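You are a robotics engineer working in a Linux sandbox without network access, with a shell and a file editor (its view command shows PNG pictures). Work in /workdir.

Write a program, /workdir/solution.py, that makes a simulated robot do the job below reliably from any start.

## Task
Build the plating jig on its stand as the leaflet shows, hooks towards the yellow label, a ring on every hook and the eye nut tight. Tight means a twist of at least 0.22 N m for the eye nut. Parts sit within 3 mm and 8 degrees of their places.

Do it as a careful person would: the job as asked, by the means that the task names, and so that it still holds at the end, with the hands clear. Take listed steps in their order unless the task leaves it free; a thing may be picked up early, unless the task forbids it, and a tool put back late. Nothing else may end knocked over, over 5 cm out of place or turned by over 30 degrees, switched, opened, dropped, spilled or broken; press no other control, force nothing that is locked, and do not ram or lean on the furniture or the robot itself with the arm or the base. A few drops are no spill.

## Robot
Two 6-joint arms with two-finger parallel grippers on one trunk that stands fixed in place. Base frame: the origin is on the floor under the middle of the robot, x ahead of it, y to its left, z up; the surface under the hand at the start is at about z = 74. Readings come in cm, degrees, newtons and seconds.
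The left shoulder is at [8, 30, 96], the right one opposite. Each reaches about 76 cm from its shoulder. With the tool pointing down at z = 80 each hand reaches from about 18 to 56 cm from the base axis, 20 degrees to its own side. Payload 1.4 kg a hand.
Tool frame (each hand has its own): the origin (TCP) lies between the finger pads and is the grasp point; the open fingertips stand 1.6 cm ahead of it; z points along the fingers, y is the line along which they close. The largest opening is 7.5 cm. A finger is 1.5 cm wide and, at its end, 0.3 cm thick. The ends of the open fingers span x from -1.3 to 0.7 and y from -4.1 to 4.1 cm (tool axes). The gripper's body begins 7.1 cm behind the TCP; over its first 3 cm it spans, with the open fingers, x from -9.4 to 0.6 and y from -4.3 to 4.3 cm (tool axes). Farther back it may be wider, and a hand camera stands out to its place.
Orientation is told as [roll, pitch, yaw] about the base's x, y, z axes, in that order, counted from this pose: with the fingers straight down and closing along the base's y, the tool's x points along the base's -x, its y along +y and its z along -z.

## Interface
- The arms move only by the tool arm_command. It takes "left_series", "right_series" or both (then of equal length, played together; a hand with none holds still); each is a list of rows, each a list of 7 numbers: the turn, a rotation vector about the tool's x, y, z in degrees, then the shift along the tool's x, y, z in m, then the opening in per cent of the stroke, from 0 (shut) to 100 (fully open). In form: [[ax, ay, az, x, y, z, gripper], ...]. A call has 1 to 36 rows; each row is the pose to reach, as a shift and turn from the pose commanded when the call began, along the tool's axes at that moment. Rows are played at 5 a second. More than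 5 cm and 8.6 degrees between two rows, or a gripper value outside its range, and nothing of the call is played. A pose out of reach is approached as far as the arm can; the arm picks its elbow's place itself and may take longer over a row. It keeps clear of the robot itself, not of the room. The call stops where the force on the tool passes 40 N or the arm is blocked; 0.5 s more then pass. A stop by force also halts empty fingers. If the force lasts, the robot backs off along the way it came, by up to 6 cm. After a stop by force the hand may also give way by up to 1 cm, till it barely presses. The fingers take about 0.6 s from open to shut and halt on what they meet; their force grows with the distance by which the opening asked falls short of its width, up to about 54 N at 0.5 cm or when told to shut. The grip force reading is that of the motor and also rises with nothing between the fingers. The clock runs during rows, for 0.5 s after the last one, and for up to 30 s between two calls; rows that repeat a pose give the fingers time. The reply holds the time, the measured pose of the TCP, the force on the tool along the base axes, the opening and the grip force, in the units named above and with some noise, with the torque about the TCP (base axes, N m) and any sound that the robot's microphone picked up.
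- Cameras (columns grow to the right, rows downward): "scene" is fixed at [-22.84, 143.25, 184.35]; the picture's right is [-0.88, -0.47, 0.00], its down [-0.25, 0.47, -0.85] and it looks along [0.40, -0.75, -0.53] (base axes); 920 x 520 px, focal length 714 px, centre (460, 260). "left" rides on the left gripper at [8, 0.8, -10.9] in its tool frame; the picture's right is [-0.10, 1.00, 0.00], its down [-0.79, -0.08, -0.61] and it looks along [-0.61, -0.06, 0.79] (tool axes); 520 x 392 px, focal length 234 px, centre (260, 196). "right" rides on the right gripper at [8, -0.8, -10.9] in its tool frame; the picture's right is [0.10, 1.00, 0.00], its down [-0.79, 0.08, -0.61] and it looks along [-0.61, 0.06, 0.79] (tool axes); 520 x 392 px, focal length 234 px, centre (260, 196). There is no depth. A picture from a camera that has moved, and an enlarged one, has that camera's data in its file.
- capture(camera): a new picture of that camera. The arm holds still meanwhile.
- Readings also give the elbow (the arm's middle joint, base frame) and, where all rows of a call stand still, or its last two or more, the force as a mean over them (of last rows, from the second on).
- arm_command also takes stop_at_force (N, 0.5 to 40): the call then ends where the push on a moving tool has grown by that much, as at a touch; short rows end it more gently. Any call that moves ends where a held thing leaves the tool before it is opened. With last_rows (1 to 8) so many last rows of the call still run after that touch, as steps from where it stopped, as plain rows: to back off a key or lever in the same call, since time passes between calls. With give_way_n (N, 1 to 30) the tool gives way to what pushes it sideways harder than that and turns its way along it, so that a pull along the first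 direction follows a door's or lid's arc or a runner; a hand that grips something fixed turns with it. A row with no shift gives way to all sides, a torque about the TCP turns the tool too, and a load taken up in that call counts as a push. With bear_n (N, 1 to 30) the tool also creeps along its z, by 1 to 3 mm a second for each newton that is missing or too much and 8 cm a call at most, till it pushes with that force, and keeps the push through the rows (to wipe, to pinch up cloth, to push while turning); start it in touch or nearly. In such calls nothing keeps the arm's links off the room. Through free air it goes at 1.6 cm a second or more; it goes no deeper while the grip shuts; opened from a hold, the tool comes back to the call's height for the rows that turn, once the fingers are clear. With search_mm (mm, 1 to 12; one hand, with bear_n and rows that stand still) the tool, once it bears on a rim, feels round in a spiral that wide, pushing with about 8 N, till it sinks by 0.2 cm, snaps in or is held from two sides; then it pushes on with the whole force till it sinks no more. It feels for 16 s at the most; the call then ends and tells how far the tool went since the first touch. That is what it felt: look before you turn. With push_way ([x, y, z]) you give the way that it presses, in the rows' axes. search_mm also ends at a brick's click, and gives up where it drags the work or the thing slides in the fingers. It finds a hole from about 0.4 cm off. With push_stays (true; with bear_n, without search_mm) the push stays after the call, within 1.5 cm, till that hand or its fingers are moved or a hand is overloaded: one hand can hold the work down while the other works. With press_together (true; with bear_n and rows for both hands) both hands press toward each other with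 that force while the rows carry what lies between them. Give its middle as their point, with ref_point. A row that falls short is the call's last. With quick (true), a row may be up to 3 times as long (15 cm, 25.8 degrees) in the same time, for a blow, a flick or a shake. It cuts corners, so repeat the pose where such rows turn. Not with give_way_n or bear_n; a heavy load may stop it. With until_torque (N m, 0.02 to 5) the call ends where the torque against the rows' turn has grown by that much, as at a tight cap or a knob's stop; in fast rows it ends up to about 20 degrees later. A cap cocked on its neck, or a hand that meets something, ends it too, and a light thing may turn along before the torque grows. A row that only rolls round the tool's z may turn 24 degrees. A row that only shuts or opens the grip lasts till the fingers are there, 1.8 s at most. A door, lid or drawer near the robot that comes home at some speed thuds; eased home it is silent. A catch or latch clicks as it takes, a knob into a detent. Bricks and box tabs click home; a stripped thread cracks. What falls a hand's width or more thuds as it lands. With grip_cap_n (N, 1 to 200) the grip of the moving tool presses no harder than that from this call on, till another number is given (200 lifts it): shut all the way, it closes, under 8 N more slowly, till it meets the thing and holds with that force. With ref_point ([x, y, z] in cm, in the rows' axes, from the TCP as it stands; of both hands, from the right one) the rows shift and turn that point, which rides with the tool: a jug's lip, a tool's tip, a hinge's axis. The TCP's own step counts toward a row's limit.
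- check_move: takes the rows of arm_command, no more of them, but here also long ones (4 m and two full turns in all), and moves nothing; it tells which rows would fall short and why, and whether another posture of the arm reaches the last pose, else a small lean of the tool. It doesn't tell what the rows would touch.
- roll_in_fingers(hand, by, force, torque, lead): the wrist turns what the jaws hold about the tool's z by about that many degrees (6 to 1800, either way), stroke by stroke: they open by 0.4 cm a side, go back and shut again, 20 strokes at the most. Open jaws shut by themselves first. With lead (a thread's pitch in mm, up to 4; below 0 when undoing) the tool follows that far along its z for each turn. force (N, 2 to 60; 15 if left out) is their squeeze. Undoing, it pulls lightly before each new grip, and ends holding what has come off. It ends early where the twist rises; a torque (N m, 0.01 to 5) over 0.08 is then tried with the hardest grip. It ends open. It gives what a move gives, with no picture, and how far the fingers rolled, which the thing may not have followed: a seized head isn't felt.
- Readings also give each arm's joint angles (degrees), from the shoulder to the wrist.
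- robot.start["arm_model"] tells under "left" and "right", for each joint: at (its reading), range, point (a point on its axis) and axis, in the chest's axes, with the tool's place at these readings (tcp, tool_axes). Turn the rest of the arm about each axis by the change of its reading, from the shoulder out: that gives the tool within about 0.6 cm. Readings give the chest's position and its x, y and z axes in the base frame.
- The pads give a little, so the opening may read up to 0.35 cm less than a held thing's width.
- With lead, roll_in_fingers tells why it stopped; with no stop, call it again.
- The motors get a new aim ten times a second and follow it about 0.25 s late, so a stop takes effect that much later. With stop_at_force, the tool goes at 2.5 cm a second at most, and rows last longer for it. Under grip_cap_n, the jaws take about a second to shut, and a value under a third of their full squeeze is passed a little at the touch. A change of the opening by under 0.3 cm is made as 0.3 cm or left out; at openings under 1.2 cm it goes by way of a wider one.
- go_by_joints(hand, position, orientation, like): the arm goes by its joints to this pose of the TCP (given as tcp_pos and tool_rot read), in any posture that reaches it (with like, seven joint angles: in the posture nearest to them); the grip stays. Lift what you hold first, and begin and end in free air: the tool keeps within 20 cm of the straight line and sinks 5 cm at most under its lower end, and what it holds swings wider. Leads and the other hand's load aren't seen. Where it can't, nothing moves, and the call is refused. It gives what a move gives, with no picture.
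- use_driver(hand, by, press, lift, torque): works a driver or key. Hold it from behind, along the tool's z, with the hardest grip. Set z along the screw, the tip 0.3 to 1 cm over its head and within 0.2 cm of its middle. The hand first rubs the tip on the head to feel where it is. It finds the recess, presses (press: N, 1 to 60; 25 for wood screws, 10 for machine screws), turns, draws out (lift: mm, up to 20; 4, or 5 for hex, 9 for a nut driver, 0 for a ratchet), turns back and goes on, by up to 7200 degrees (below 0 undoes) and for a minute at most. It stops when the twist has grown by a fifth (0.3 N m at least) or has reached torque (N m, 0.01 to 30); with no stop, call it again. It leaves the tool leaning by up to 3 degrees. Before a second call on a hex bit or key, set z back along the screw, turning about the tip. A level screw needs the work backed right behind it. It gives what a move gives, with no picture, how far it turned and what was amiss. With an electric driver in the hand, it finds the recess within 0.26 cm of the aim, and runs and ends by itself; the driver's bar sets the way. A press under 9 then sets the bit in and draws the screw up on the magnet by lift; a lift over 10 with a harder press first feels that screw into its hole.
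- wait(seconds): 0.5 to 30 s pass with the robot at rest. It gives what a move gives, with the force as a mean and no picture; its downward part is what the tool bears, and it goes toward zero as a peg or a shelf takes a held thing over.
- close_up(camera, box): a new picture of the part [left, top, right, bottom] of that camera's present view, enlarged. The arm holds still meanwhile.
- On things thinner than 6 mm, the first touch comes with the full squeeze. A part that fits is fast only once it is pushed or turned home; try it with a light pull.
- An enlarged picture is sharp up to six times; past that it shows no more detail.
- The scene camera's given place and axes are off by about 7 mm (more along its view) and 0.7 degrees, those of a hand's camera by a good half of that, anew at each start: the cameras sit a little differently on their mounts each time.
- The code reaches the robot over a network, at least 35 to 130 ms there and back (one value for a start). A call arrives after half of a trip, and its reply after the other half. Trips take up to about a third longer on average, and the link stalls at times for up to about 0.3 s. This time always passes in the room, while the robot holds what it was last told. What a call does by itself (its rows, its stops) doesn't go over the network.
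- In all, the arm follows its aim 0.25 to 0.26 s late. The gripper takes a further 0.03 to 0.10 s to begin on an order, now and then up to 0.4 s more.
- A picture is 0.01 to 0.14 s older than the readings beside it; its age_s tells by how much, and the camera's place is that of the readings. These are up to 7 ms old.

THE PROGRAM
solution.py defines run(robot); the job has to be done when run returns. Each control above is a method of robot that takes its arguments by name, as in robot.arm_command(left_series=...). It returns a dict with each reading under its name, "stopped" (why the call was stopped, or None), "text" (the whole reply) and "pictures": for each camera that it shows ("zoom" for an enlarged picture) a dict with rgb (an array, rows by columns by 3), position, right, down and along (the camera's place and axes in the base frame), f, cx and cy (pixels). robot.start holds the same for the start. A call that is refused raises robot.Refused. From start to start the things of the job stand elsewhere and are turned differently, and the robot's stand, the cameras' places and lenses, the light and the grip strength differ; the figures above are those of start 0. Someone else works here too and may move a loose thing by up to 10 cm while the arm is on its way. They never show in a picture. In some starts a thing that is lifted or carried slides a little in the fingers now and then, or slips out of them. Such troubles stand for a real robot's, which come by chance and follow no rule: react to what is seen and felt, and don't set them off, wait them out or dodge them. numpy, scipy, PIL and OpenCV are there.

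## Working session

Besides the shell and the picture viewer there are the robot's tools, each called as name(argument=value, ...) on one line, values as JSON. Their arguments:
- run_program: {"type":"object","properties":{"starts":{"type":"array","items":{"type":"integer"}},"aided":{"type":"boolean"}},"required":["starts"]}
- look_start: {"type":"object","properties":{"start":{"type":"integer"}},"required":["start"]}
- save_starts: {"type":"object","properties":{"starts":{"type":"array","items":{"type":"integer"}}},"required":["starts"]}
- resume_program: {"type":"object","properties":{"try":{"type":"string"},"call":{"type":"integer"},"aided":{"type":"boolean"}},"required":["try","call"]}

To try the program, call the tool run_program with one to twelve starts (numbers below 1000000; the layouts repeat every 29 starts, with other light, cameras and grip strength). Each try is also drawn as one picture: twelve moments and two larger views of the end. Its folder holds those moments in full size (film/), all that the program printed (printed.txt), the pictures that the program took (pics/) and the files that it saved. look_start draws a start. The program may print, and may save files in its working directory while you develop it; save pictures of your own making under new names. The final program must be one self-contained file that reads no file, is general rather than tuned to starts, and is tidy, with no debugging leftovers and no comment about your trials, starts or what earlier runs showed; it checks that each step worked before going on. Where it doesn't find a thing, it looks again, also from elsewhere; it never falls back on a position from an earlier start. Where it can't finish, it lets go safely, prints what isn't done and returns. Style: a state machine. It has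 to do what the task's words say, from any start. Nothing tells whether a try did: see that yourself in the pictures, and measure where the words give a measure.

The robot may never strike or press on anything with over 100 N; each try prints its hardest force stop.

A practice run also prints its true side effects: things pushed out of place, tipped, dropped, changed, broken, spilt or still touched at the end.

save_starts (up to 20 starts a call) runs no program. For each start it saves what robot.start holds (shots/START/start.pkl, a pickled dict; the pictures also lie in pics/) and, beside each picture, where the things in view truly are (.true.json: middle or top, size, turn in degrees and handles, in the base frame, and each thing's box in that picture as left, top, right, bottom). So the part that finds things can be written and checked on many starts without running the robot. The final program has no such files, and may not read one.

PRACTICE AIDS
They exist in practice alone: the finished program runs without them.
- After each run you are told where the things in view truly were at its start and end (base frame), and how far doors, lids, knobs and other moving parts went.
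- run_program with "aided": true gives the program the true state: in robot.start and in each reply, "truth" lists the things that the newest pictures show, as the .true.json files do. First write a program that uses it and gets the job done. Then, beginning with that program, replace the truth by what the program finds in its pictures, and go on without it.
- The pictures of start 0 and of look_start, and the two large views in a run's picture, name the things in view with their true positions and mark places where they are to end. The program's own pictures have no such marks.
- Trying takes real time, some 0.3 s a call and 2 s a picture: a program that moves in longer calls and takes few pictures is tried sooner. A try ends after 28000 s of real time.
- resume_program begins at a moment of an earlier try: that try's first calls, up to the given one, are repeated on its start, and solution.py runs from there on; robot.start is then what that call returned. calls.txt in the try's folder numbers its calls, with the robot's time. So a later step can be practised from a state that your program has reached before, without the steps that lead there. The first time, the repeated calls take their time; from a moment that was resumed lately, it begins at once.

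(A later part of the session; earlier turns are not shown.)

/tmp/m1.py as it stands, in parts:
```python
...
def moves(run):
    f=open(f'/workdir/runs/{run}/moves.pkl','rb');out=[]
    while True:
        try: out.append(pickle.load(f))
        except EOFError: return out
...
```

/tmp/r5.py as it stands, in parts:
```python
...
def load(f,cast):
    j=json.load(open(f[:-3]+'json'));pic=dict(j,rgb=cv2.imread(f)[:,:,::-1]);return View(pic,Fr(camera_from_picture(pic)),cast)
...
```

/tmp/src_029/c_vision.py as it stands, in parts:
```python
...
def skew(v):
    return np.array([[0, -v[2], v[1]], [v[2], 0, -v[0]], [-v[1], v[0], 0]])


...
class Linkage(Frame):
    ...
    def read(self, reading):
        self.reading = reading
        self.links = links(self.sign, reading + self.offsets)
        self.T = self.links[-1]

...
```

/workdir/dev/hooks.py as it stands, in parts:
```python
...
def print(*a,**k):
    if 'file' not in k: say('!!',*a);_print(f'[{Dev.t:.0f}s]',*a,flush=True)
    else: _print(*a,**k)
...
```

```bash
cd /workdir && sed -n 985,1100p runs/029_start174/log.txt | grep -v -E '== (bring|hang|recover)|stand ok|bar ok' | cut -c1-200; echo; echo =========169; sed -n 895,1065p runs/029_start169/log.txt | grep -v -E '== (bring|hang|recover)|stand ok|bar ok' | cut -c1-200
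```

```text
[1018s c569]   grip (1.7000000000000002, 3) 1.68 0.1
[1020s c570]   mv r 11 at [55.06 13.78 95.18] miss [ 0.01 -0.17  0.48] 0.7 F [4.1, 1.9, -2.5] w 1.68 0.1
[1020s c570] == check_ring cpu 115
[1020s c571]   p231 l f1159 small ring ok q0.91 n116 s1 [-0.14  0.    0.06  0.11  0.72 -3.41]
[1020s c572]   p232 r f669 small ring ok q0.80 n82 s0 [-0.02  0.04  0.05 -0.12  0.87  0.64]
[1020s c572] == choose cpu 115
[1020s c572]   plan left small ring [ 45.39 -30.45  76.64] z [ 0.52 -0.77 -0.35] cost 0.99 w 0.4 to [57.12 11.03 96.07]
[1020s c572] == reach cpu 116
[1029s c573]   mv r 30 at [ 17.43 -38.15 103.83] miss [-0.05 -0.13 -0.01] 0.2 F [1.3, 1.5, 1.6] w 1.68 0.0
[1035s c574]   mv l 23 at [ 42.87 -26.07  79.82] miss [-0.    0.05 -0.03] 0.2 F [-2.0, 5.0, 2.3] w 2.35 0.0
[1035s c575]   p233 l f755 rack ok q0.87 n474 s3 [-0.08 -0.1   0.1  -0.45 -0.03  0.16]
[1035s c575]   p233 l f755 small ring ok q0.95 n77 s1 [-0.08  0.02  0.05 -0.22 -4.82  0.14]
[1035s c575] == grasp cpu 117
[1037s c576]   mv l 6 at [ 43.95 -28.09  79.07] miss [0.08 0.01 0.21] 0.1 F [-2.7, 5.4, 3.2] w 2.35 0.0
[1037s c577]   p234 l f668 rack ok q0.83 n435 s1 [-0.   -0.07  0.07 -0.32 -0.08  0.08]
[1037s c577]   p234 l f668 small ring ok q0.92 n76 s1 [-0.05  0.05  0.05 -0.19 -0.05 -0.16]
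[1040s c578]   mv l 8 at [ 44.59 -29.29  78.27] miss [-0.11 -0.04 -0.15] 0.3 F [-3.6, 6.6, 3.2] w 2.35 0.0
[1041s c579]   grip (0, 4) 0.45 53.7
[1041s c579] == lift cpu 117
[1043s c580]   mv l 6 at [ 44.28 -29.65  81.65] miss [-0.23 -0.28  0.32] 1.3 F [3.8, -5.7, -2.8] w 0.36 53.5
[1043s c581]   p235 l f925 small ring NO q0.24 n125 s9 [ 0.14  0.14 -0.08  0.61  3.81 10.51]
[1050s c582]   mv l 25 at [53.33  9.08 98.67] miss [-0.   -0.03  0.01] 0.2 F [-4.1, 4.7, -0.2] w 0.34 54.2
[1050s c584]   p237 l f572 small ring NO q0.07 n91 s5 [  0.34   0.19   0.05   0.28 -11.73   0.8 ]
[1050s c584] !! hang: the small ring does not show before its hook
[1052s c585]   grip (0,) 0.34 53.9
[1053s c586]   mv l 3 at [53.33  9.18 98.8 ] miss [-0.05  0.02  0.13] 0.3 F [4.6, -5.1, 1.2] w 0.34 54.3
[1053s c588]   p239 l f584 small ring NO q0.00 n73 s7 [ 0.22  0.33  0.29  2.23 -0.99  3.24]
[1053s c588] !! hang: the small ring does not show before its hook
[1055s c589]   grip (0,) 0.34 53.8
[1057s c590]   mv l 5 at [53.32  9.13 98.79] miss [ 0.03 -0.08  0.04] 0.5 F [-4.6, 4.7, -1.5] w 0.34 53.7
[1057s c592]   p241 l f558 small ring NO q0.07 n92 s11 [  0.77   0.72   0.92  10.4  -12.81   0.81]
[1057s c592] !! hang: the small ring does not show before its hook
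[1059s c593]   grip (0,) 0.34 54.1
[1061s c594]   mv l 6 at [53.22  9.46 99.31] miss [-0.08  0.07  0.13] 0.2 F [3.3, -3.2, 0.8] w 0.34 54.8
[1061s c596]   p243 l f542 small ring NO q0.58 n83 s23 [  1.24  -0.08   0.12  -2.12 -11.97 -23.9 ]
[1061s c596] !! hang: the small ring does not show before its hook
[1062s c597]   grip (0,) 0.34 53.8
[1065s c598]   mv l 9 at [53.31  9.29 98.9 ] miss [-0.06 -0.07 -0.12] 0.4 F [0.7, -0.4, 1.9] w 0.34 54.3
[1065s c600]   p245 l f572 small ring NO q0.24 n91 s19 [  1.11   0.97   0.96   4.64 -15.65  -0.51]
[1065s c600] !! hang: the small ring does not show before its hook
[1067s c601]   grip (0,) 0.34 53.5
[1068s c602]   mv l 1 at [53.34  9.42 98.84] miss [-0.03  0.03 -0.13] 0.3 F [-4.7, 3.5, -1.8] w 0.34 54.2
[1068s c604]   p247 l f572 small ring NO q0.20 n106 s12 [  1.07   0.71   0.37   1.03 -12.81  -1.27]
[1068s c604] !! hang: the small ring does not show before its hook
[1070s c605]   grip (0,) 0.34 54.3
[1070s c605] == offer cpu 122
[1078s c606]   mv l 33 at [ 39.98   1.54 101.72] miss [ 0.04 -0.04  0.2 ] 0.2 F [2.2, -2.2, -1.0] w 0.34 54.4
[1078s c607]   p248 l f925 small ring NO q0.68 n107 s26 [  1.04   0.2   -0.01   4.6  -11.19  26.95]
[1078s c607]   plan right small ring [ 40.22  -0.61 101.4 ] z [ 0.1   0.85 -0.53] cost 0.40 w 0.4 to [57.26 10.98 96.03]
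[1078s c607] == reach cpu 124
[1084s c608]   mv r 19 at [ 39.73  -6.44 104.05] miss [ 0.07 -0.08 -0.09] 0.3 F [-4.1, -1.8, -2.2] w 2.38 0.1
[1084s c609]   p249 r f985 small ring ok q0.69 n130 s18 [ 0.96  0.42 -0.16  3.09 -7.36 18.51]
[1084s c609] == grasp cpu 124
[1084s c609] !! grasp: the small ring is not as it was seen
[1085s c610]   grip (0,) 0.34 53.8
[1090s c611]   mv r 19 at [ 17.35 -38.17 103.82] miss [-0.08 -0.16 -0.02] 0.4 F [1.1, 1.0, 1.9] w 2.38 0.1
[1097s c612]   mv l 31 at [53.24  9.95 99.44] miss [0.12 0.35 0.02] 0.4 F [-5.9, 3.8, -1.9] w 0.34 54.2
[1097s c614]   p251 l f576 small ring NO q0.66 n67 s30 [ -0.04  -0.71   0.29  -3.5   -5.86 -18.67]
[1097s c614] !! hang: the small ring does not show before its hook
[1098s c615]   grip (0,) 0.34 53.4
[1100s c616]   mv l 2 at [53.18  9.4  99.47] miss [-0.04 -0.17  0.07] 0.2 F [-5.0, 3.8, -2.6] w 0.34 54.5
[1100s c618]   p253 l f562 small ring NO q0.24 n38 s3 [-0.3  -0.11  0.03  0.75  0.77  1.53]
[1100s c618] !! hang: the small ring does not show before its hook
[1101s c619]   grip (0,) 0.34 53.9

=========169
[890s c504] == check_ring cpu 87
[890s c505]   p200 l f1168 small ring ok q0.93 n117 s0 [ 0.01 -0.01  0.04 -0.33 -1.33 -0.66]
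[890s c506]   p201 r f803 small ring ok q0.85 n80 s0 [-0.04 -0.06  0.01  0.04 -0.18  0.21]
[890s c506] == choose cpu 87
[890s c506]   plan right small ring [ 58.51 -30.19  76.69] z [ 0.67  0.15 -0.73] cost 0.90 w 0.4 to [57.56 19.59 96.1 ]
[890s c506] == reach cpu 88
[896s c507]   mv r 17 at [ 55.02 -30.71  81.71] miss [-0.08 -0.14 -0.12] 0.4 F [4.0, 0.3, -2.2] w 2.35 0.1
[896s c508]   p202 r f810 rack ok q0.97 n415 s1 [ 0.14 -0.17  0.1  -0.02 -0.16 -0.13]
[896s c508]   p202 r f810 small ring ok q0.92 n101 s1 [-0.08  0.04  0.02  0.   -5.68 -0.05]
[896s c508] == grasp cpu 88
[899s c509]   mv r 8 at [ 56.41 -30.27  79.79] miss [-0.11  0.01 -0.02] 0.4 F [0.4, -0.9, 1.5] w 2.35 0.0
[899s c510]   p203 r f727 rack ok q0.96 n385 s1 [-0.01 -0.09 -0.09 -0.04  0.08 -0.05]
[899s c510]   p203 r f727 small ring ok q0.93 n98 s0 [-0.03  0.04  0.   -0.04 -0.05 -0.  ]
[901s c511]   mv r 5 at [ 57.47 -29.96  78.75] miss [-0.11  0.07 -0.03] 0.1 F [-3.1, -1.2, 1.5] w 2.35 0.0
[902s c512]   grip (0, 4) 0.45 57.5
[902s c512] == lift cpu 89
[904s c513]   mv r 6 at [ 57.72 -29.86  81.85] miss [0.08 0.08 0.07] 0.4 F [-1.3, 0.2, -2.6] w 0.45 58.2
[904s c514]   p204 r f954 small ring ok q0.91 n141 s2 [ 0.01  0.07  0.11  2.35 -1.1  -0.81]
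[908s c515]   mv l 14 at [ 19.52  37.56 104.4 ] miss [ 0.04  0.08 -0.03] 0.1 F [1.7, -0.6, 2.2] w 4.15 0.1
[916s c516]   mv r 31 at [53.88 17.21 97.81] miss [ 0.34 -0.39  0.1 ] 0.4 F [-3.0, -3.3, 1.7] w 0.4 57.7
[920s c517]   mv l 12 at [ 37.79  28.57 107.96] miss [-0.04  0.05 -0.11] 0.2 F [-1.8, -0.2, -3.3] w 4.15 0.1
[920s c519]   p206 l f1168 small ring NO q0.88 n108 s28 [  1.09  -0.2   -0.24 -16.09  36.58  -6.79]
[920s c520]   p207 r f284 stand NO q0.00 n5 s0 [0. 0. 0. 0. 0. 0.]
[920s c521]   p208 r f460 small ring NO q0.16 n57 s5 [ 0.4   0.    0.13  2.03 -0.9  -7.43]
[920s c521] !! hang: the small ring does not show before its hook
[922s c522]   grip (0,) 0.34 58.0
[923s c523]   mv r 2 at [53.55 17.68 97.62] miss [-0.15  0.16  0.06] 0.3 F [-2.9, -3.7, 1.6] w 0.34 57.8
[923s c525]   p210 l f1168 small ring NO q0.90 n103 s42 [  1.39  -0.59   0.06 -11.63  40.76  -7.02]
[923s c526]   p211 r f284 stand NO q0.00 n6 s0 [0. 0. 0. 0. 0. 0.]
[923s c527]   p212 r f456 small ring NO q0.03 n64 s6 [ 0.08  0.03 -0.08  1.47 -3.12  0.17]
[923s c527] !! hang: the small ring does not show before its hook
[926s c528]   grip (0,) 0.34 58.0
[928s c529]   mv r 7 at [53.69 17.54 98.54] miss [ 0.   -0.    0.35] 0.5 F [-0.2, 0.3, -3.2] w 0.34 57.9
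[928s c530]   p213 l f848 stand NO q0.00 n0 s0 [0. 0. 0. 0. 0. 0.]
[928s c531]   p214 l f1168 small ring ok q0.59 n104 s7 [ 0.76 -0.07  0.08  1.39 -2.19 -2.35]
[928s c532]   p215 r f280 stand NO q0.00 n4 s0 [0. 0. 0. 0. 0. 0.]
[928s c533]   p216 r f453 small ring NO q0.00 n53 s2 [-0.1   0.01 -0.02  0.23 -0.7   2.32]
[928s c534]   p217 l f848 stand NO q0.00 n0 s0 [0. 0. 0. 0. 0. 0.]
[928s c535]   p218 l f1168 small ring ok q0.63 n105 s7 [  0.39  -0.27  -0.1    0.14  -0.67 -10.28]
[928s c536]   p219 r f286 stand NO q0.00 n5 s0 [0. 0. 0. 0. 0. 0.]
[928s c537]   p220 r f456 small ring NO q0.32 n59 s17 [  0.74  -0.27  -0.57  -8.83  12.87 -18.01]
[935s c538]   mv r 15 at [54.95 17.01 98.19] miss [-0.02 -0.02  0.08] 0.4 F [-1.1, 0.6, -2.4] w 0.34 57.6
[938s c539]   mv r 12 at [56.94 17.14 97.42] miss [-0.03  0.05  0.04] 0.3 F [-6.0, -3.6, 0.5] w 0.34 58.2
[938s c540]   p221 l f1159 small ring NO q0.90 n94 s7 [  0.71  -0.33  -0.56   7.7  -14.15 -28.54]
[938s c541]   p222 r f590 small ring NO q0.02 n64 s1 [-0.04  0.06 -0.2  -2.26  1.64  1.89]
[938s c541] !! hang: the small ring did not go over its hook
[941s c542]   mv r 5 at [55.96 16.96 98.06] miss [ 0.09 -0.04  0.13] 0.4 F [4.9, 3.6, -2.0] w 0.34 58.2
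[943s c543]   mv r 6 at [53.79 17.06 98.2 ] miss [ 0.12 -0.02  0.21] 0.4 F [4.2, 4.1, -1.1] w 0.34 57.8
[944s c544]   grip (0,) 0.34 57.7
[948s c545]   mv r 19 at [53.28  9.72 99.58] miss [-0.08  0.02  0.41] 0.6 F [3.7, 4.1, 1.0] w 0.34 57.8
[950s c546]   mv l 4 at [ 40.43  23.38 107.02] miss [ 0.03  0.07 -0.12] 0.3 F [-3.1, 1.0, -2.1] w 4.15 0.1
[950s c548]   p224 l f1131 small ring NO q0.84 n96 s7 [  0.72  -0.65  -0.56  -1.   -24.19 -19.7 ]
[950s c550]   p226 r f456 small ring NO q0.41 n54 s24 [  0.81  -0.57  -0.06  -9.3   -8.63 -23.62]
[950s c550] !! hang: the small ring does not show before its hook
[953s c551]   grip (0,) 0.34 57.8
[954s c552]   mv r 2 at [53.43  9.6  99.44] miss [0.09 0.06 0.12] 0.6 F [-4.0, -2.6, -1.5] w 0.34 57.9
[954s c554]   p228 l f1136 small ring NO q0.90 n90 s6 [  0.7   -0.79  -0.3    0.51 -23.97 -19.08]
[954s c556]   p230 r f472 small ring NO q0.54 n61 s25 [  0.85  -0.48   0.05  -7.2  -10.87 -23.15]
[954s c556] !! hang: the small ring does not show before its hook
[957s c557]   grip (0,) 0.34 58.6
[962s c558]   mv r 18 at [53.42 17.02 97.14] miss [ 0.35 -0.44  0.21] 0.5 F [-3.0, -3.0, 2.1] w 0.33 57.8
[964s c560]   mv r 2 at [53.08 17.49 96.86] miss [ 0.01  0.03 -0.07] 0.1 F [-3.7, -2.9, 2.0] w 0.33 58.1
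[964s c562]   p232 l f996 small ring ok q0.83 n121 s6 [  0.43   0.06  -0.67 -11.86  18.41  -4.75]
[964s c563]   p233 r f305 stand NO q0.00 n5 s0 [0. 0. 0. 0. 0. 0.]
[964s c564]   p234 r f485 small ring NO q0.41 n59 s11 [  0.28  -0.36  -0.08   2.2   -2.97 -14.91]
[964s c566]   p236 l f1104 small ring ok q0.87 n135 s2 [ 0.17 -0.14 -0.08 -3.28  6.63 -2.16]
[964s c567]   p237 r f307 stand NO q0.00 n5 s0 [0. 0. 0. 0. 0. 0.]
[964s c568]   p238 r f515 small ring NO q0.44 n63 s7 [  0.27  -0.3    0.15   1.69  -8.39 -12.57]
[964s c568] !! hang: a pose is out of reach
[964s c568] !! backing out: a pose is out of reach
[968s c569]   grip (0,) 0.33 57.3
[968s c569] == offer cpu 103
[973s c570]   mv l 14 at [ 19.42  37.48 104.38] miss [-0.04  0.07 -0.05] 0.0 F [0.6, -0.4, 1.6] w 4.15 0.1
[978s c571]   mv r 23 at [ 34.29   2.11 101.17] miss [0.04 0.06 0.07] 0.3 F [1.8, 1.8, -1.2] w 0.33 57.7
[978s c572]   p239 r f914 small ring NO q0.57 n97 s6 [-0.17  0.03  0.37  9.71 -7.45  7.77]
[978s c572]   plan left small ring [ 34.41   4.6  100.75] z [ 0.34 -0.93 -0.13] cost 0.40 w 0.4 to [57.53 19.49 96.01]
[978s c572] == reach cpu 105
[984s c573]   mv l 24 at [ 31.71  10.32 101.59] miss [-0.01 -0.01  0.04] 0.2 F [0.4, 0.4, 1.7] w 2.35 0.1
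[984s c574]   p240 l f1047 small ring NO q0.77 n129 s38 [ -0.27   0.09   0.38  17.65 -14.16  17.18]
[984s c574] !! reach: the small ring does not show before the hand
[986s c575]   grip (0,) 0.33 57.7
[986s c575] == offer cpu 105
[992s c576]   mv l 24 at [ 19.38  37.41 104.44] miss [-0.08 -0.01  0.01] 0.2 F [-0.6, -0.2, -2.4] w 2.35 0.1
[997s c577]   mv r 21 at [44.75  5.26 86.51] miss [-0.08 -0.05 -0.11] 0.4 F [-2.9, -1.6, 2.2] w 0.33 57.8
[997s c578]   p241 r f914 small ring NO q0.48 n106 s12 [  0.37   0.08   0.04   8.11 -10.02  -9.07]
[997s c578]   plan left small ring [44.21  7.64 85.71] z [ 0.1  -0.85 -0.52] cost 0.40 w 0.4 to [57.38 11.49 96.  ]
[997s c578] == reach cpu 106
[1001s c579]   mv l 16 at [43.29 13.4  88.3 ] miss [-0.06  0.04 -0.15] 0.3 F [-4.1, -0.4, 0.7] w 2.35 0.1
[1001s c580]   p242 l f1056 small ring NO q0.74 n116 s46 [  0.12  -0.19  -0.27  15.59 -19.   -14.13]
[1001s c580] !! reach: the small ring does not show before the hand
[1003s c581]   grip (0,) 0.33 57.6
[1003s c581] == offer cpu 107
[1008s c582]   mv l 16 at [ 19.51  37.44 104.39] miss [ 0.05  0.02 -0.03] 0.1 F [1.1, -0.7, 1.6] w 2.35 0.0
[1012s c583]   mv r 20 at [37.69 -1.26 96.65] miss [0.02 0.05 0.08] 0.2 F [3.1, 1.9, -1.8] w 0.33 57.8
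[1012s c584]   p243 r f914 small ring NO q0.75 n100 s11 [ -0.01  -0.1   -0.32 -11.35  -8.03  -4.55]
[1012s c584]   plan left small ring [38.01  1.21 96.03] z [ 0.54 -0.83 -0.11] cost 0.40 w 0.4 to [57.38 11.49 96.  ]
[1012s c584] == reach cpu 108
[1018s c585]   mv l 25 at [35.12  6.91 96.74] miss [-0.04  0.03 -0.08] 0.2 F [0.0, 0.7, 2.2] w 2.35 0.1
[1018s c586]   p244 l f1146 small ring ok q0.75 n96 s16 [ -0.41  -0.01  -0.09  -3.88 -14.71 -10.25]
[1018s c586] == grasp cpu 108
[1018s c586] !! grasp: the small ring is not as it was seen
[1020s c587]   grip (0,) 0.33 57.9
```

```bash
cd /workdir && grep -n -E 'plan|== (search|inspect|review|start_afresh|give_up|offer|put_aside|rethink)|!!|small ring NO' runs/029_start173/log.txt | sed -n '20,200p' | cut -c1-200; grep -n "def wrenched" -A14 src/*.py; grep -n "def stir\b" -A8 src/*.py
```

```text
641:[725s c375] == review cpu 73
646:[731s c377] == review cpu 73
650:[731s c378] == review cpu 73
655:[731s c380]   plan left triangle ring [48.31 39.79 87.69] z [ 0.51  0.62 -0.6 ] cost 0.58 w 0.41 to [47.9  39.77 87.7 ]
673:[759s c391] == offer cpu 76
677:[772s c394] !! going to look: the arm did not get there: out of its reach
679:[772s c395]   plan right triangle ring [34.77 -6.74 96.06] z [ 0.4   0.64 -0.66] cost 0.10 w 0.41 to [47.87 39.76 87.69]
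684:[776s c398] !! grasp: the triangle ring is not as it was seen
688:[778s c399] == offer cpu 78
692:[786s c402]   plan right triangle ring [ 38.81 -11.56 100.1 ] z [ 0.61  0.77 -0.19] cost 0.13 w 0.41 to [47.86 39.74 87.69]
707:[808s c412] == offer cpu 79
712:[815s c416]   plan left triangle ring [ 33.91  -1.41 103.5 ] z [ 0.22 -0.48 -0.85] cost 0.36 w 0.41 to [47.83 39.71 87.7 ]
763:[868s c445] == review cpu 86
768:[874s c447] == review cpu 87
772:[874s c448] == review cpu 87
778:[878s c451]   plan left triangle ring [47.77 39.56 87.76] z [ 0.5   0.62 -0.6 ] cost 0.58 w 0.41 to [47.71 39.67 87.79]
820:[930s c475] == review cpu 94
825:[942s c478] == review cpu 96
829:[942s c479] == review cpu 97
833:[942s c480] == review cpu 97
838:[946s c482]   plan left tube [29.15 15.61 77.  ] z [ 0.09 -0.7  -0.71] cost 0.00 w 2.8 to [50.19 43.68 93.75]
877:[994s c506]   plan left bar [44.99 77.88 74.01] z [ 0.77  0.03 -0.64] cost 0.20 w 2.8 to [50.23 43.81 96.79]
912:[1026s c526]   plan right small ring [44.98  5.85 76.66] z [ 0.01  0.57 -0.82] cost 0.33 w 0.4 to [47.42 31.82 96.05]
957:[1064s c552]   plan left small ring [40.75  5.88 76.65] z [-0.24 -0.16 -0.96] cost 0.40 w 0.4 to [47.86 55.82 96.15]
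995:[1110s c574]   plan left small ring [36.54  5.92 76.65] z [-0.24 -0.16 -0.96] cost 0.40 w 0.4 to [47.44 39.82 96.08]
1036:[1152s c597]   plan left small ring [49.13  5.82 76.66] z [-0.   -0.58 -0.82] cost 0.03 w 0.4 to [47.71 47.78 96.01]
1052:[1176s c607] == offer cpu 116
1057:[1185s c611]   plan right small ring [ 39.83   7.21 102.26] z [-0.25  0.84 -0.48] cost 0.43 w 0.4 to [47.72 47.77 96.  ]
1070:[1203s c621]   p250 r f868 small ring NO q0.00 n7 s0 [-0.09 -0.05  0.17 -0.19 -0.76  2.87]
1072:[1203s c621] == offer cpu 118
1074:[1208s c623]   p251 r f868 small ring NO q0.75 n12 s1 [-0.12  0.01  0.11  0.96 -0.76  2.23]
1075:[1208s c623]   plan left small ring [44.98 10.5  89.11] z [ 0.45 -0.74 -0.5 ] cost 0.33 w 0.4 to [47.72 47.77 96.  ]
1091:[1232s c634] == offer cpu 120
1096:[1240s c638]   plan right small ring [40.93  7.08 86.22] z [-0.12  0.82 -0.56] cost 0.13 w 0.4 to [47.72 47.77 96.01]
1109:[1259s c648]   p259 r f898 small ring NO q0.00 n8 s0 [-0.05 -0.    0.13  1.82 -1.17  1.96]
1111:[1259s c648] == offer cpu 122
1113:[1264s c650]   p260 r f898 small ring NO q0.92 n12 s0 [-0.09 -0.02  0.08  0.82 -0.2   1.91]
1114:[1264s c650]   plan left small ring [ 34.78  -0.51 101.61] z [ 0.4  -0.74 -0.54] cost 0.30 w 0.4 to [47.72 47.77 96.01]
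1129:[1287s c660] == offer cpu 124
1130:[1287s c660] == put_aside cpu 124
1140:[1302s c666]   p265 l f1095 small ring NO q0.00 n5 s0 [ 4.31  1.11 -0.02 -0.12 -0.41 -4.59]
1143:[1311s c669]   p266 r f1159 small ring NO q0.05 n90 s0 [ 0.43 -0.31  0.04  0.08  0.01  1.69]
1146:[1319s c672]   p267 l f1159 small ring NO q0.21 n152 s5 [ 0.37 -1.75  0.03 -0.06 -0.04  4.72]
1150:[1322s c674]   plan right small ring [29.09 13.93 75.55] z [-0.05  0.62 -0.79] cost 0.03 w 0.4 to [47.74 47.8  96.01]
1154:[1332s c677]   p269 r f1157 small ring NO q0.00 n0 s0 [ 3.08  1.93  1.07  1.76 -0.78 -3.29]
1155:[1332s c677] !! reach: the small ring does not show before the hand
1158:[1332s c677] == search cpu 129
1170:[1342s c682] == rethink cpu 130
1172:[1342s c682] == rethink cpu 130
1174:[1342s c682] == start_afresh cpu 130
1176:[1342s c682] == search cpu 130
1186:[1342s c685] == rethink cpu 130
1188:[1342s c685] == rethink cpu 131
1190:[1342s c685] == rethink cpu 131
1192:[1342s c685] == start_afresh cpu 131
1194:[1342s c685] == search cpu 131
1204:[1342s c688] == rethink cpu 131
1206:[1342s c688] == rethink cpu 131
1208:[1342s c688] == rethink cpu 131
1210:[1342s c688] == give_up cpu 131
1212:[1342s c688] == review cpu 132
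1217:[1350s c690] == review cpu 132
1219:[1350s c690] == review cpu 132
1224:[1354s c692] == review cpu 132
1228:[1354s c693]   plan left washer [30.11 37.02 74.25] z [ 0.12  0.56 -0.82] cost 0.35 w 2.8 to [50.19 43.75 98.67]
1266:[1396s c716]   plan left nut [30.49 42.74 74.  ] z [-0.23  0.67 -0.71] cost 1.50 w 3.45 to [50.23 43.7  99.58]
1415:[1692s c819] == inspect cpu 138
1444:[1705s c834] !! Not done: 1 x small ring
src/c_vision.py:459:    def wrenched(self, T):
src/c_vision.py-460-        """Degrees by which a held thing at the world pose T would have turned against the faces of the fingers."""
src/c_vision.py-461-        across = (inverse(self.parent.world()) @ T)[1, :3]
src/c_vision.py-462-        return math.degrees(math.acos(np.clip(across @ self.put_at[1, :3], -1, 1)))
src/c_vision.py-463-
src/c_vision.py-464-    def stir(self, share):
src/c_vision.py-465-        self.belief.loosen(self, self.slack * share ** 2)
src/c_vision.py-466-
src/c_vision.py-467-    def corners(self):
src/c_vision.py-468-        return carry(self.world(), self.shape.corners)
src/c_vision.py-469-
src/c_vision.py-470-
src/c_vision.py-471-def in_own_axes(doubt, T):
src/c_vision.py-472-    """A covariance of steps in a parent's frame, as one of steps of the thing at T."""
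src/c_vision.py-473-    back = T[:3, :3].T
src/c_vision.py:464:    def stir(self, share):
src/c_vision.py-465-        self.belief.loosen(self, self.slack * share ** 2)
src/c_vision.py-466-
src/c_vision.py-467-    def corners(self):
src/c_vision.py-468-        return carry(self.world(), self.shape.corners)
src/c_vision.py-469-
src/c_vision.py-470-
src/c_vision.py-471-def in_own_axes(doubt, T):
src/c_vision.py-472-    """A covariance of steps in a parent's frame, as one of steps of the thing at T."""
```

```bash
cd /workdir && cat > /tmp/skew.py <<'EOF'
import pickle,re,glob,sys,numpy as np
def stream(p):
    f=open(p,'rb')
    while True:
        try: yield pickle.load(f)
        except Exception: return
rows=[]
for run in sorted(glob.glob('runs/02[4-9]_start*')):
    try: log=open(run+'/log.txt').read()
    except: continue
    W={int(m[0]):float(m[1]) for m in re.findall(r'c(\d+)\]   mv .* w ([\d.]+) ',log)}
    G={int(m[0]):float(m[1]) for m in re.findall(r'c(\d+)\]   grip \(0, 4\) ([\d.]+) ',log)}
    cur={}
    for m in stream(run+'/moves.pkl'):
        s=m['side'];L=m['load']
        if L and 'ring' in L[0]:
            sk=np.degrees(np.arccos(min(1,abs(L[1][1,0]))))
            if s not in cur:
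                g=[c for c in G if c<m['call']];cur[s]=dict(run=run[5:],call=m['call'],kind=L[0],g=G[max(g)],sk=[],w=[],T=L[1],state=m['state'])
            cur[s]['sk'].append(sk);cur[s]['w'].append(W.get(m['call'],np.nan))
        elif s in cur: rows.append(cur.pop(s))
pickle.dump(rows,open('/tmp/skew.pkl','wb'))
for kind in ('large ring','triangle ring','small ring'):
    print(kind)
    R=[r for r in rows if r['kind']==kind]
    for lo,hi in ((0,7),(7,22),(22,37),(37,52),(52,91)):
        Q=[r for r in R if lo<=r['sk'][0]<hi]
        if not Q: continue
        g=np.array([r['g'] for r in Q]);w=np.array([r['w'][-1] for r in Q]);d=np.array([r['sk'][-1]-r['sk'][0] for r in Q])
        print(f'  skew {lo}-{hi} n={len(Q)} grip',np.percentile(g,[0,10,50,90,100]).round(2),'end',np.nanpercentile(w,[0,10,50,90,100]).round(2),'dskew',np.percentile(d,[0,10,50,90,100]).round(0))
for r in rows:
    if r['kind']=='small ring' and r['sk'][0]>22 or r['g']-np.nanmin(r['w'])>0.06: print(r['run'],r['call'],r['kind'][:5],r['state'],'sk %.0f -> %.0f'%(r['sk'][0],r['sk'][-1]),'g',r['g'],r['w'][:4],r['w'][-1],r['T'][:3,3].round(2))
EOF
python /tmp/skew.py
```

```text
large ring
  skew 0-7 n=38 grip [0.38 0.39 0.41 0.42 0.43] end [0.38 0.39 0.4  0.42 0.43] dskew [0. 1. 2. 4. 6.]
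  skew 7-22 n=97 grip [0.38 0.42 0.43 0.44 0.47] end [0.38 0.41 0.42 0.43 0.43] dskew [-12.  -9.  -3.  -0.   3.]
  skew 22-37 n=9 grip [0.43 0.45 0.46 0.48 0.5 ] end [0.41 0.42 0.42 0.43 0.44] dskew [-22. -17. -13.  -4.  -0.]
triangle ring
  skew 0-7 n=90 grip [0.29 0.31 0.32 0.35 0.36] end [0.29 0.31 0.32 0.35 0.36] dskew [ 0.  1.  3.  6. 32.]
  skew 7-22 n=40 grip [0.29 0.29 0.34 0.41 0.43] end [0.29 0.29 0.33 0.35 0.36] dskew [-14. -12.  -5.   2.  12.]
  skew 22-37 n=19 grip [0.29 0.29 0.32 0.39 0.43] end [0.29 0.29 0.32 0.35 0.35] dskew [-25. -17.  -5.   1.   3.]
  skew 37-52 n=45 grip [0.29 0.31 0.33 0.36 0.41] end [0.29 0.31 0.33 0.35 0.38] dskew [-4. -1.  0.  3.  6.]
  skew 52-91 n=1 grip [0.29 0.29 0.29 0.29 0.29] end [0.29 0.29 0.29 0.29 0.29] dskew [-1. -1. -1. -1. -1.]
small ring
  skew 0-7 n=47 grip [0.32 0.34 0.34 0.36 0.43] end [0.32 0.33 0.34 0.35 0.36] dskew [-3.  0.  2.  4.  5.]
  skew 7-22 n=83 grip [0.34 0.35 0.36 0.38 0.4 ] end [0.32 0.34 0.35 0.36 0.37] dskew [-12. -11.  -8.  -2.  -0.]
  skew 22-37 n=1 grip [0.36 0.36 0.36 0.36 0.36] end [0.36 0.36 0.36 0.36 0.36] dskew [-20. -20. -20. -20. -20.]
  skew 37-52 n=21 grip [0.35 0.41 0.43 0.46 0.48] end [0.33 0.34 0.35 0.39 0.43] dskew [-38. -32. -18.  -3.   3.]
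024_start144 524 small lift sk 45 -> 7 g 0.48 [0.36, 0.36, 0.36, 0.36] 0.33 [0.54 1.06 1.76]
024_start145 510 small lift sk 45 -> 20 g 0.43 [0.35, 0.35, 0.35, 0.35] 0.35 [0.27 1.06 2.01]
024_start145 535 small lift sk 45 -> 22 g 0.41 [0.38, 0.35, 0.35, 0.35] 0.35 [0.23 1.06 2.11]
024_start148 529 small lift sk 45 -> 13 g 0.44 [0.35, 0.34, 0.34, 0.34] 0.34 [0.14 1.06 2.11]
024_start149 515 small lift sk 45 -> 31 g 0.45 [0.45, 0.42, 0.39, 0.39] 0.39 [0.25 1.06 1.97]
024_start149 541 small lift sk 45 -> 18 g 0.42 [0.36, 0.36, 0.34, 0.34] 0.34 [ 0.68 -1.06  1.92]
024_start151 467 small lift sk 45 -> 19 g 0.43 [0.37, 0.37, 0.34, 0.34] 0.34 [ 0.69 -1.06  1.79]
024_start151 494 small lift sk 45 -> 21 g 0.43 [0.4, 0.37, 0.37, 0.37] 0.34 [ 0.66 -1.06  1.96]
024_start152 493 small lift sk 45 -> 42 g 0.46 [0.46, 0.43, 0.43, 0.43] 0.43 [0.26 1.06 2.01]
027_start157 331 trian lift sk 15 -> 3 g 0.43 [0.43, 0.43, 0.35] 0.35 [0.66 0.39 2.57]
027_start158 540 small lift sk 45 -> 32 g 0.43 [0.41, 0.41, 0.38, 0.38] 0.38 [ 0.78 -1.06  1.85]
027_start159 270 trian bring sk 15 -> 3 g 0.43 [0.34, 0.34, 0.34, 0.34] 0.34 [-1.97 -0.39  1.78]
027_start159 568 small unhook sk 30 -> 10 g 0.36 [0.36, 0.36, 0.36, 0.36] 0.36 [1.   0.75 1.79]
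027_start160 577 trian bring sk 30 -> 5 g 0.43 [0.32, 0.32, 0.32, 0.32] 0.32 [-1.66  0.76  1.74]
027_start161 375 trian lift sk 15 -> 4 g 0.42 [0.4, 0.42, 0.35] 0.35 [0.7  0.39 2.54]
027_start161 581 small bring sk 6 -> 3 g 0.42 [0.35, 0.35, 0.35, 0.35] 0.35 [-0.61 -0.03  2.41]
027_start162 276 trian lift sk 15 -> 5 g 0.4 [0.4, 0.4, 0.32, 0.32] 0.32 [1.42 0.39 2.42]
027_start163 587 small lift sk 45 -> 13 g 0.41 [0.37, 0.37, 0.34, 0.34] 0.34 [ 0.73 -1.06  1.85]
027_start165 536 small lift sk 45 -> 28 g 0.46 [0.35, 0.35] 0.35 [0.24 1.06 1.96]
027_start165 552 small bring sk 7 -> 4 g 0.43 [0.35, 0.35, 0.35, 0.35] 0.35 [-0.96  0.05  2.34]
027_start165 573 small lift sk 45 -> 48 g 0.35 [0.35, 0.35, 0.35, 0.35] 0.35 [0.39 1.06 1.99]
029_start166 156 large lift sk 30 -> 8 g 0.5 [0.42, 0.42, 0.42, 0.42] 0.42 [-0.63 -1.08  2.74]
029_start168 555 small lift sk 45 -> 16 g 0.43 [0.35, 0.35, 0.35, 0.35] 0.35 [ 0.62 -1.06  1.9 ]
029_start169 513 small lift sk 45 -> 24 g 0.45 [0.45, 0.4, 0.34, 0.34] 0.33 [0.33 1.06 2.04]
029_start169 608 small lift sk 45 -> 36 g 0.43 [0.43, 0.42, 0.4, 0.4] 0.4 [0.22 1.06 2.07]
029_start170 633 small lift sk 45 -> 33 g 0.43 [0.37, 0.37, 0.37, 0.37] 0.37 [0.33 1.06 1.97]
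029_start174 369 trian lift sk 15 -> 5 g 0.42 [0.36, 0.34] 0.34 [0.78 0.39 2.64]
029_start174 555 small lift sk 45 -> 28 g 0.45 [0.45, 0.42, 0.39, 0.39] 0.39 [0.19 1.06 1.98]
029_start174 580 small lift sk 45 -> 27 g 0.45 [0.36, 0.34, 0.34, 0.34] 0.34 [ 0.66 -1.06  1.8 ]
029_start177 511 small lift sk 45 -> 45 g 0.48 [0.35, 0.35, 0.35, 0.35] 0.35 [ 0.68 -1.06  1.78]
029_start177 567 small lift sk 45 -> 35 g 0.42 [0.38, 0.38, 0.38, 0.38] 0.38 [ 0.76 -1.06  1.9 ]
```

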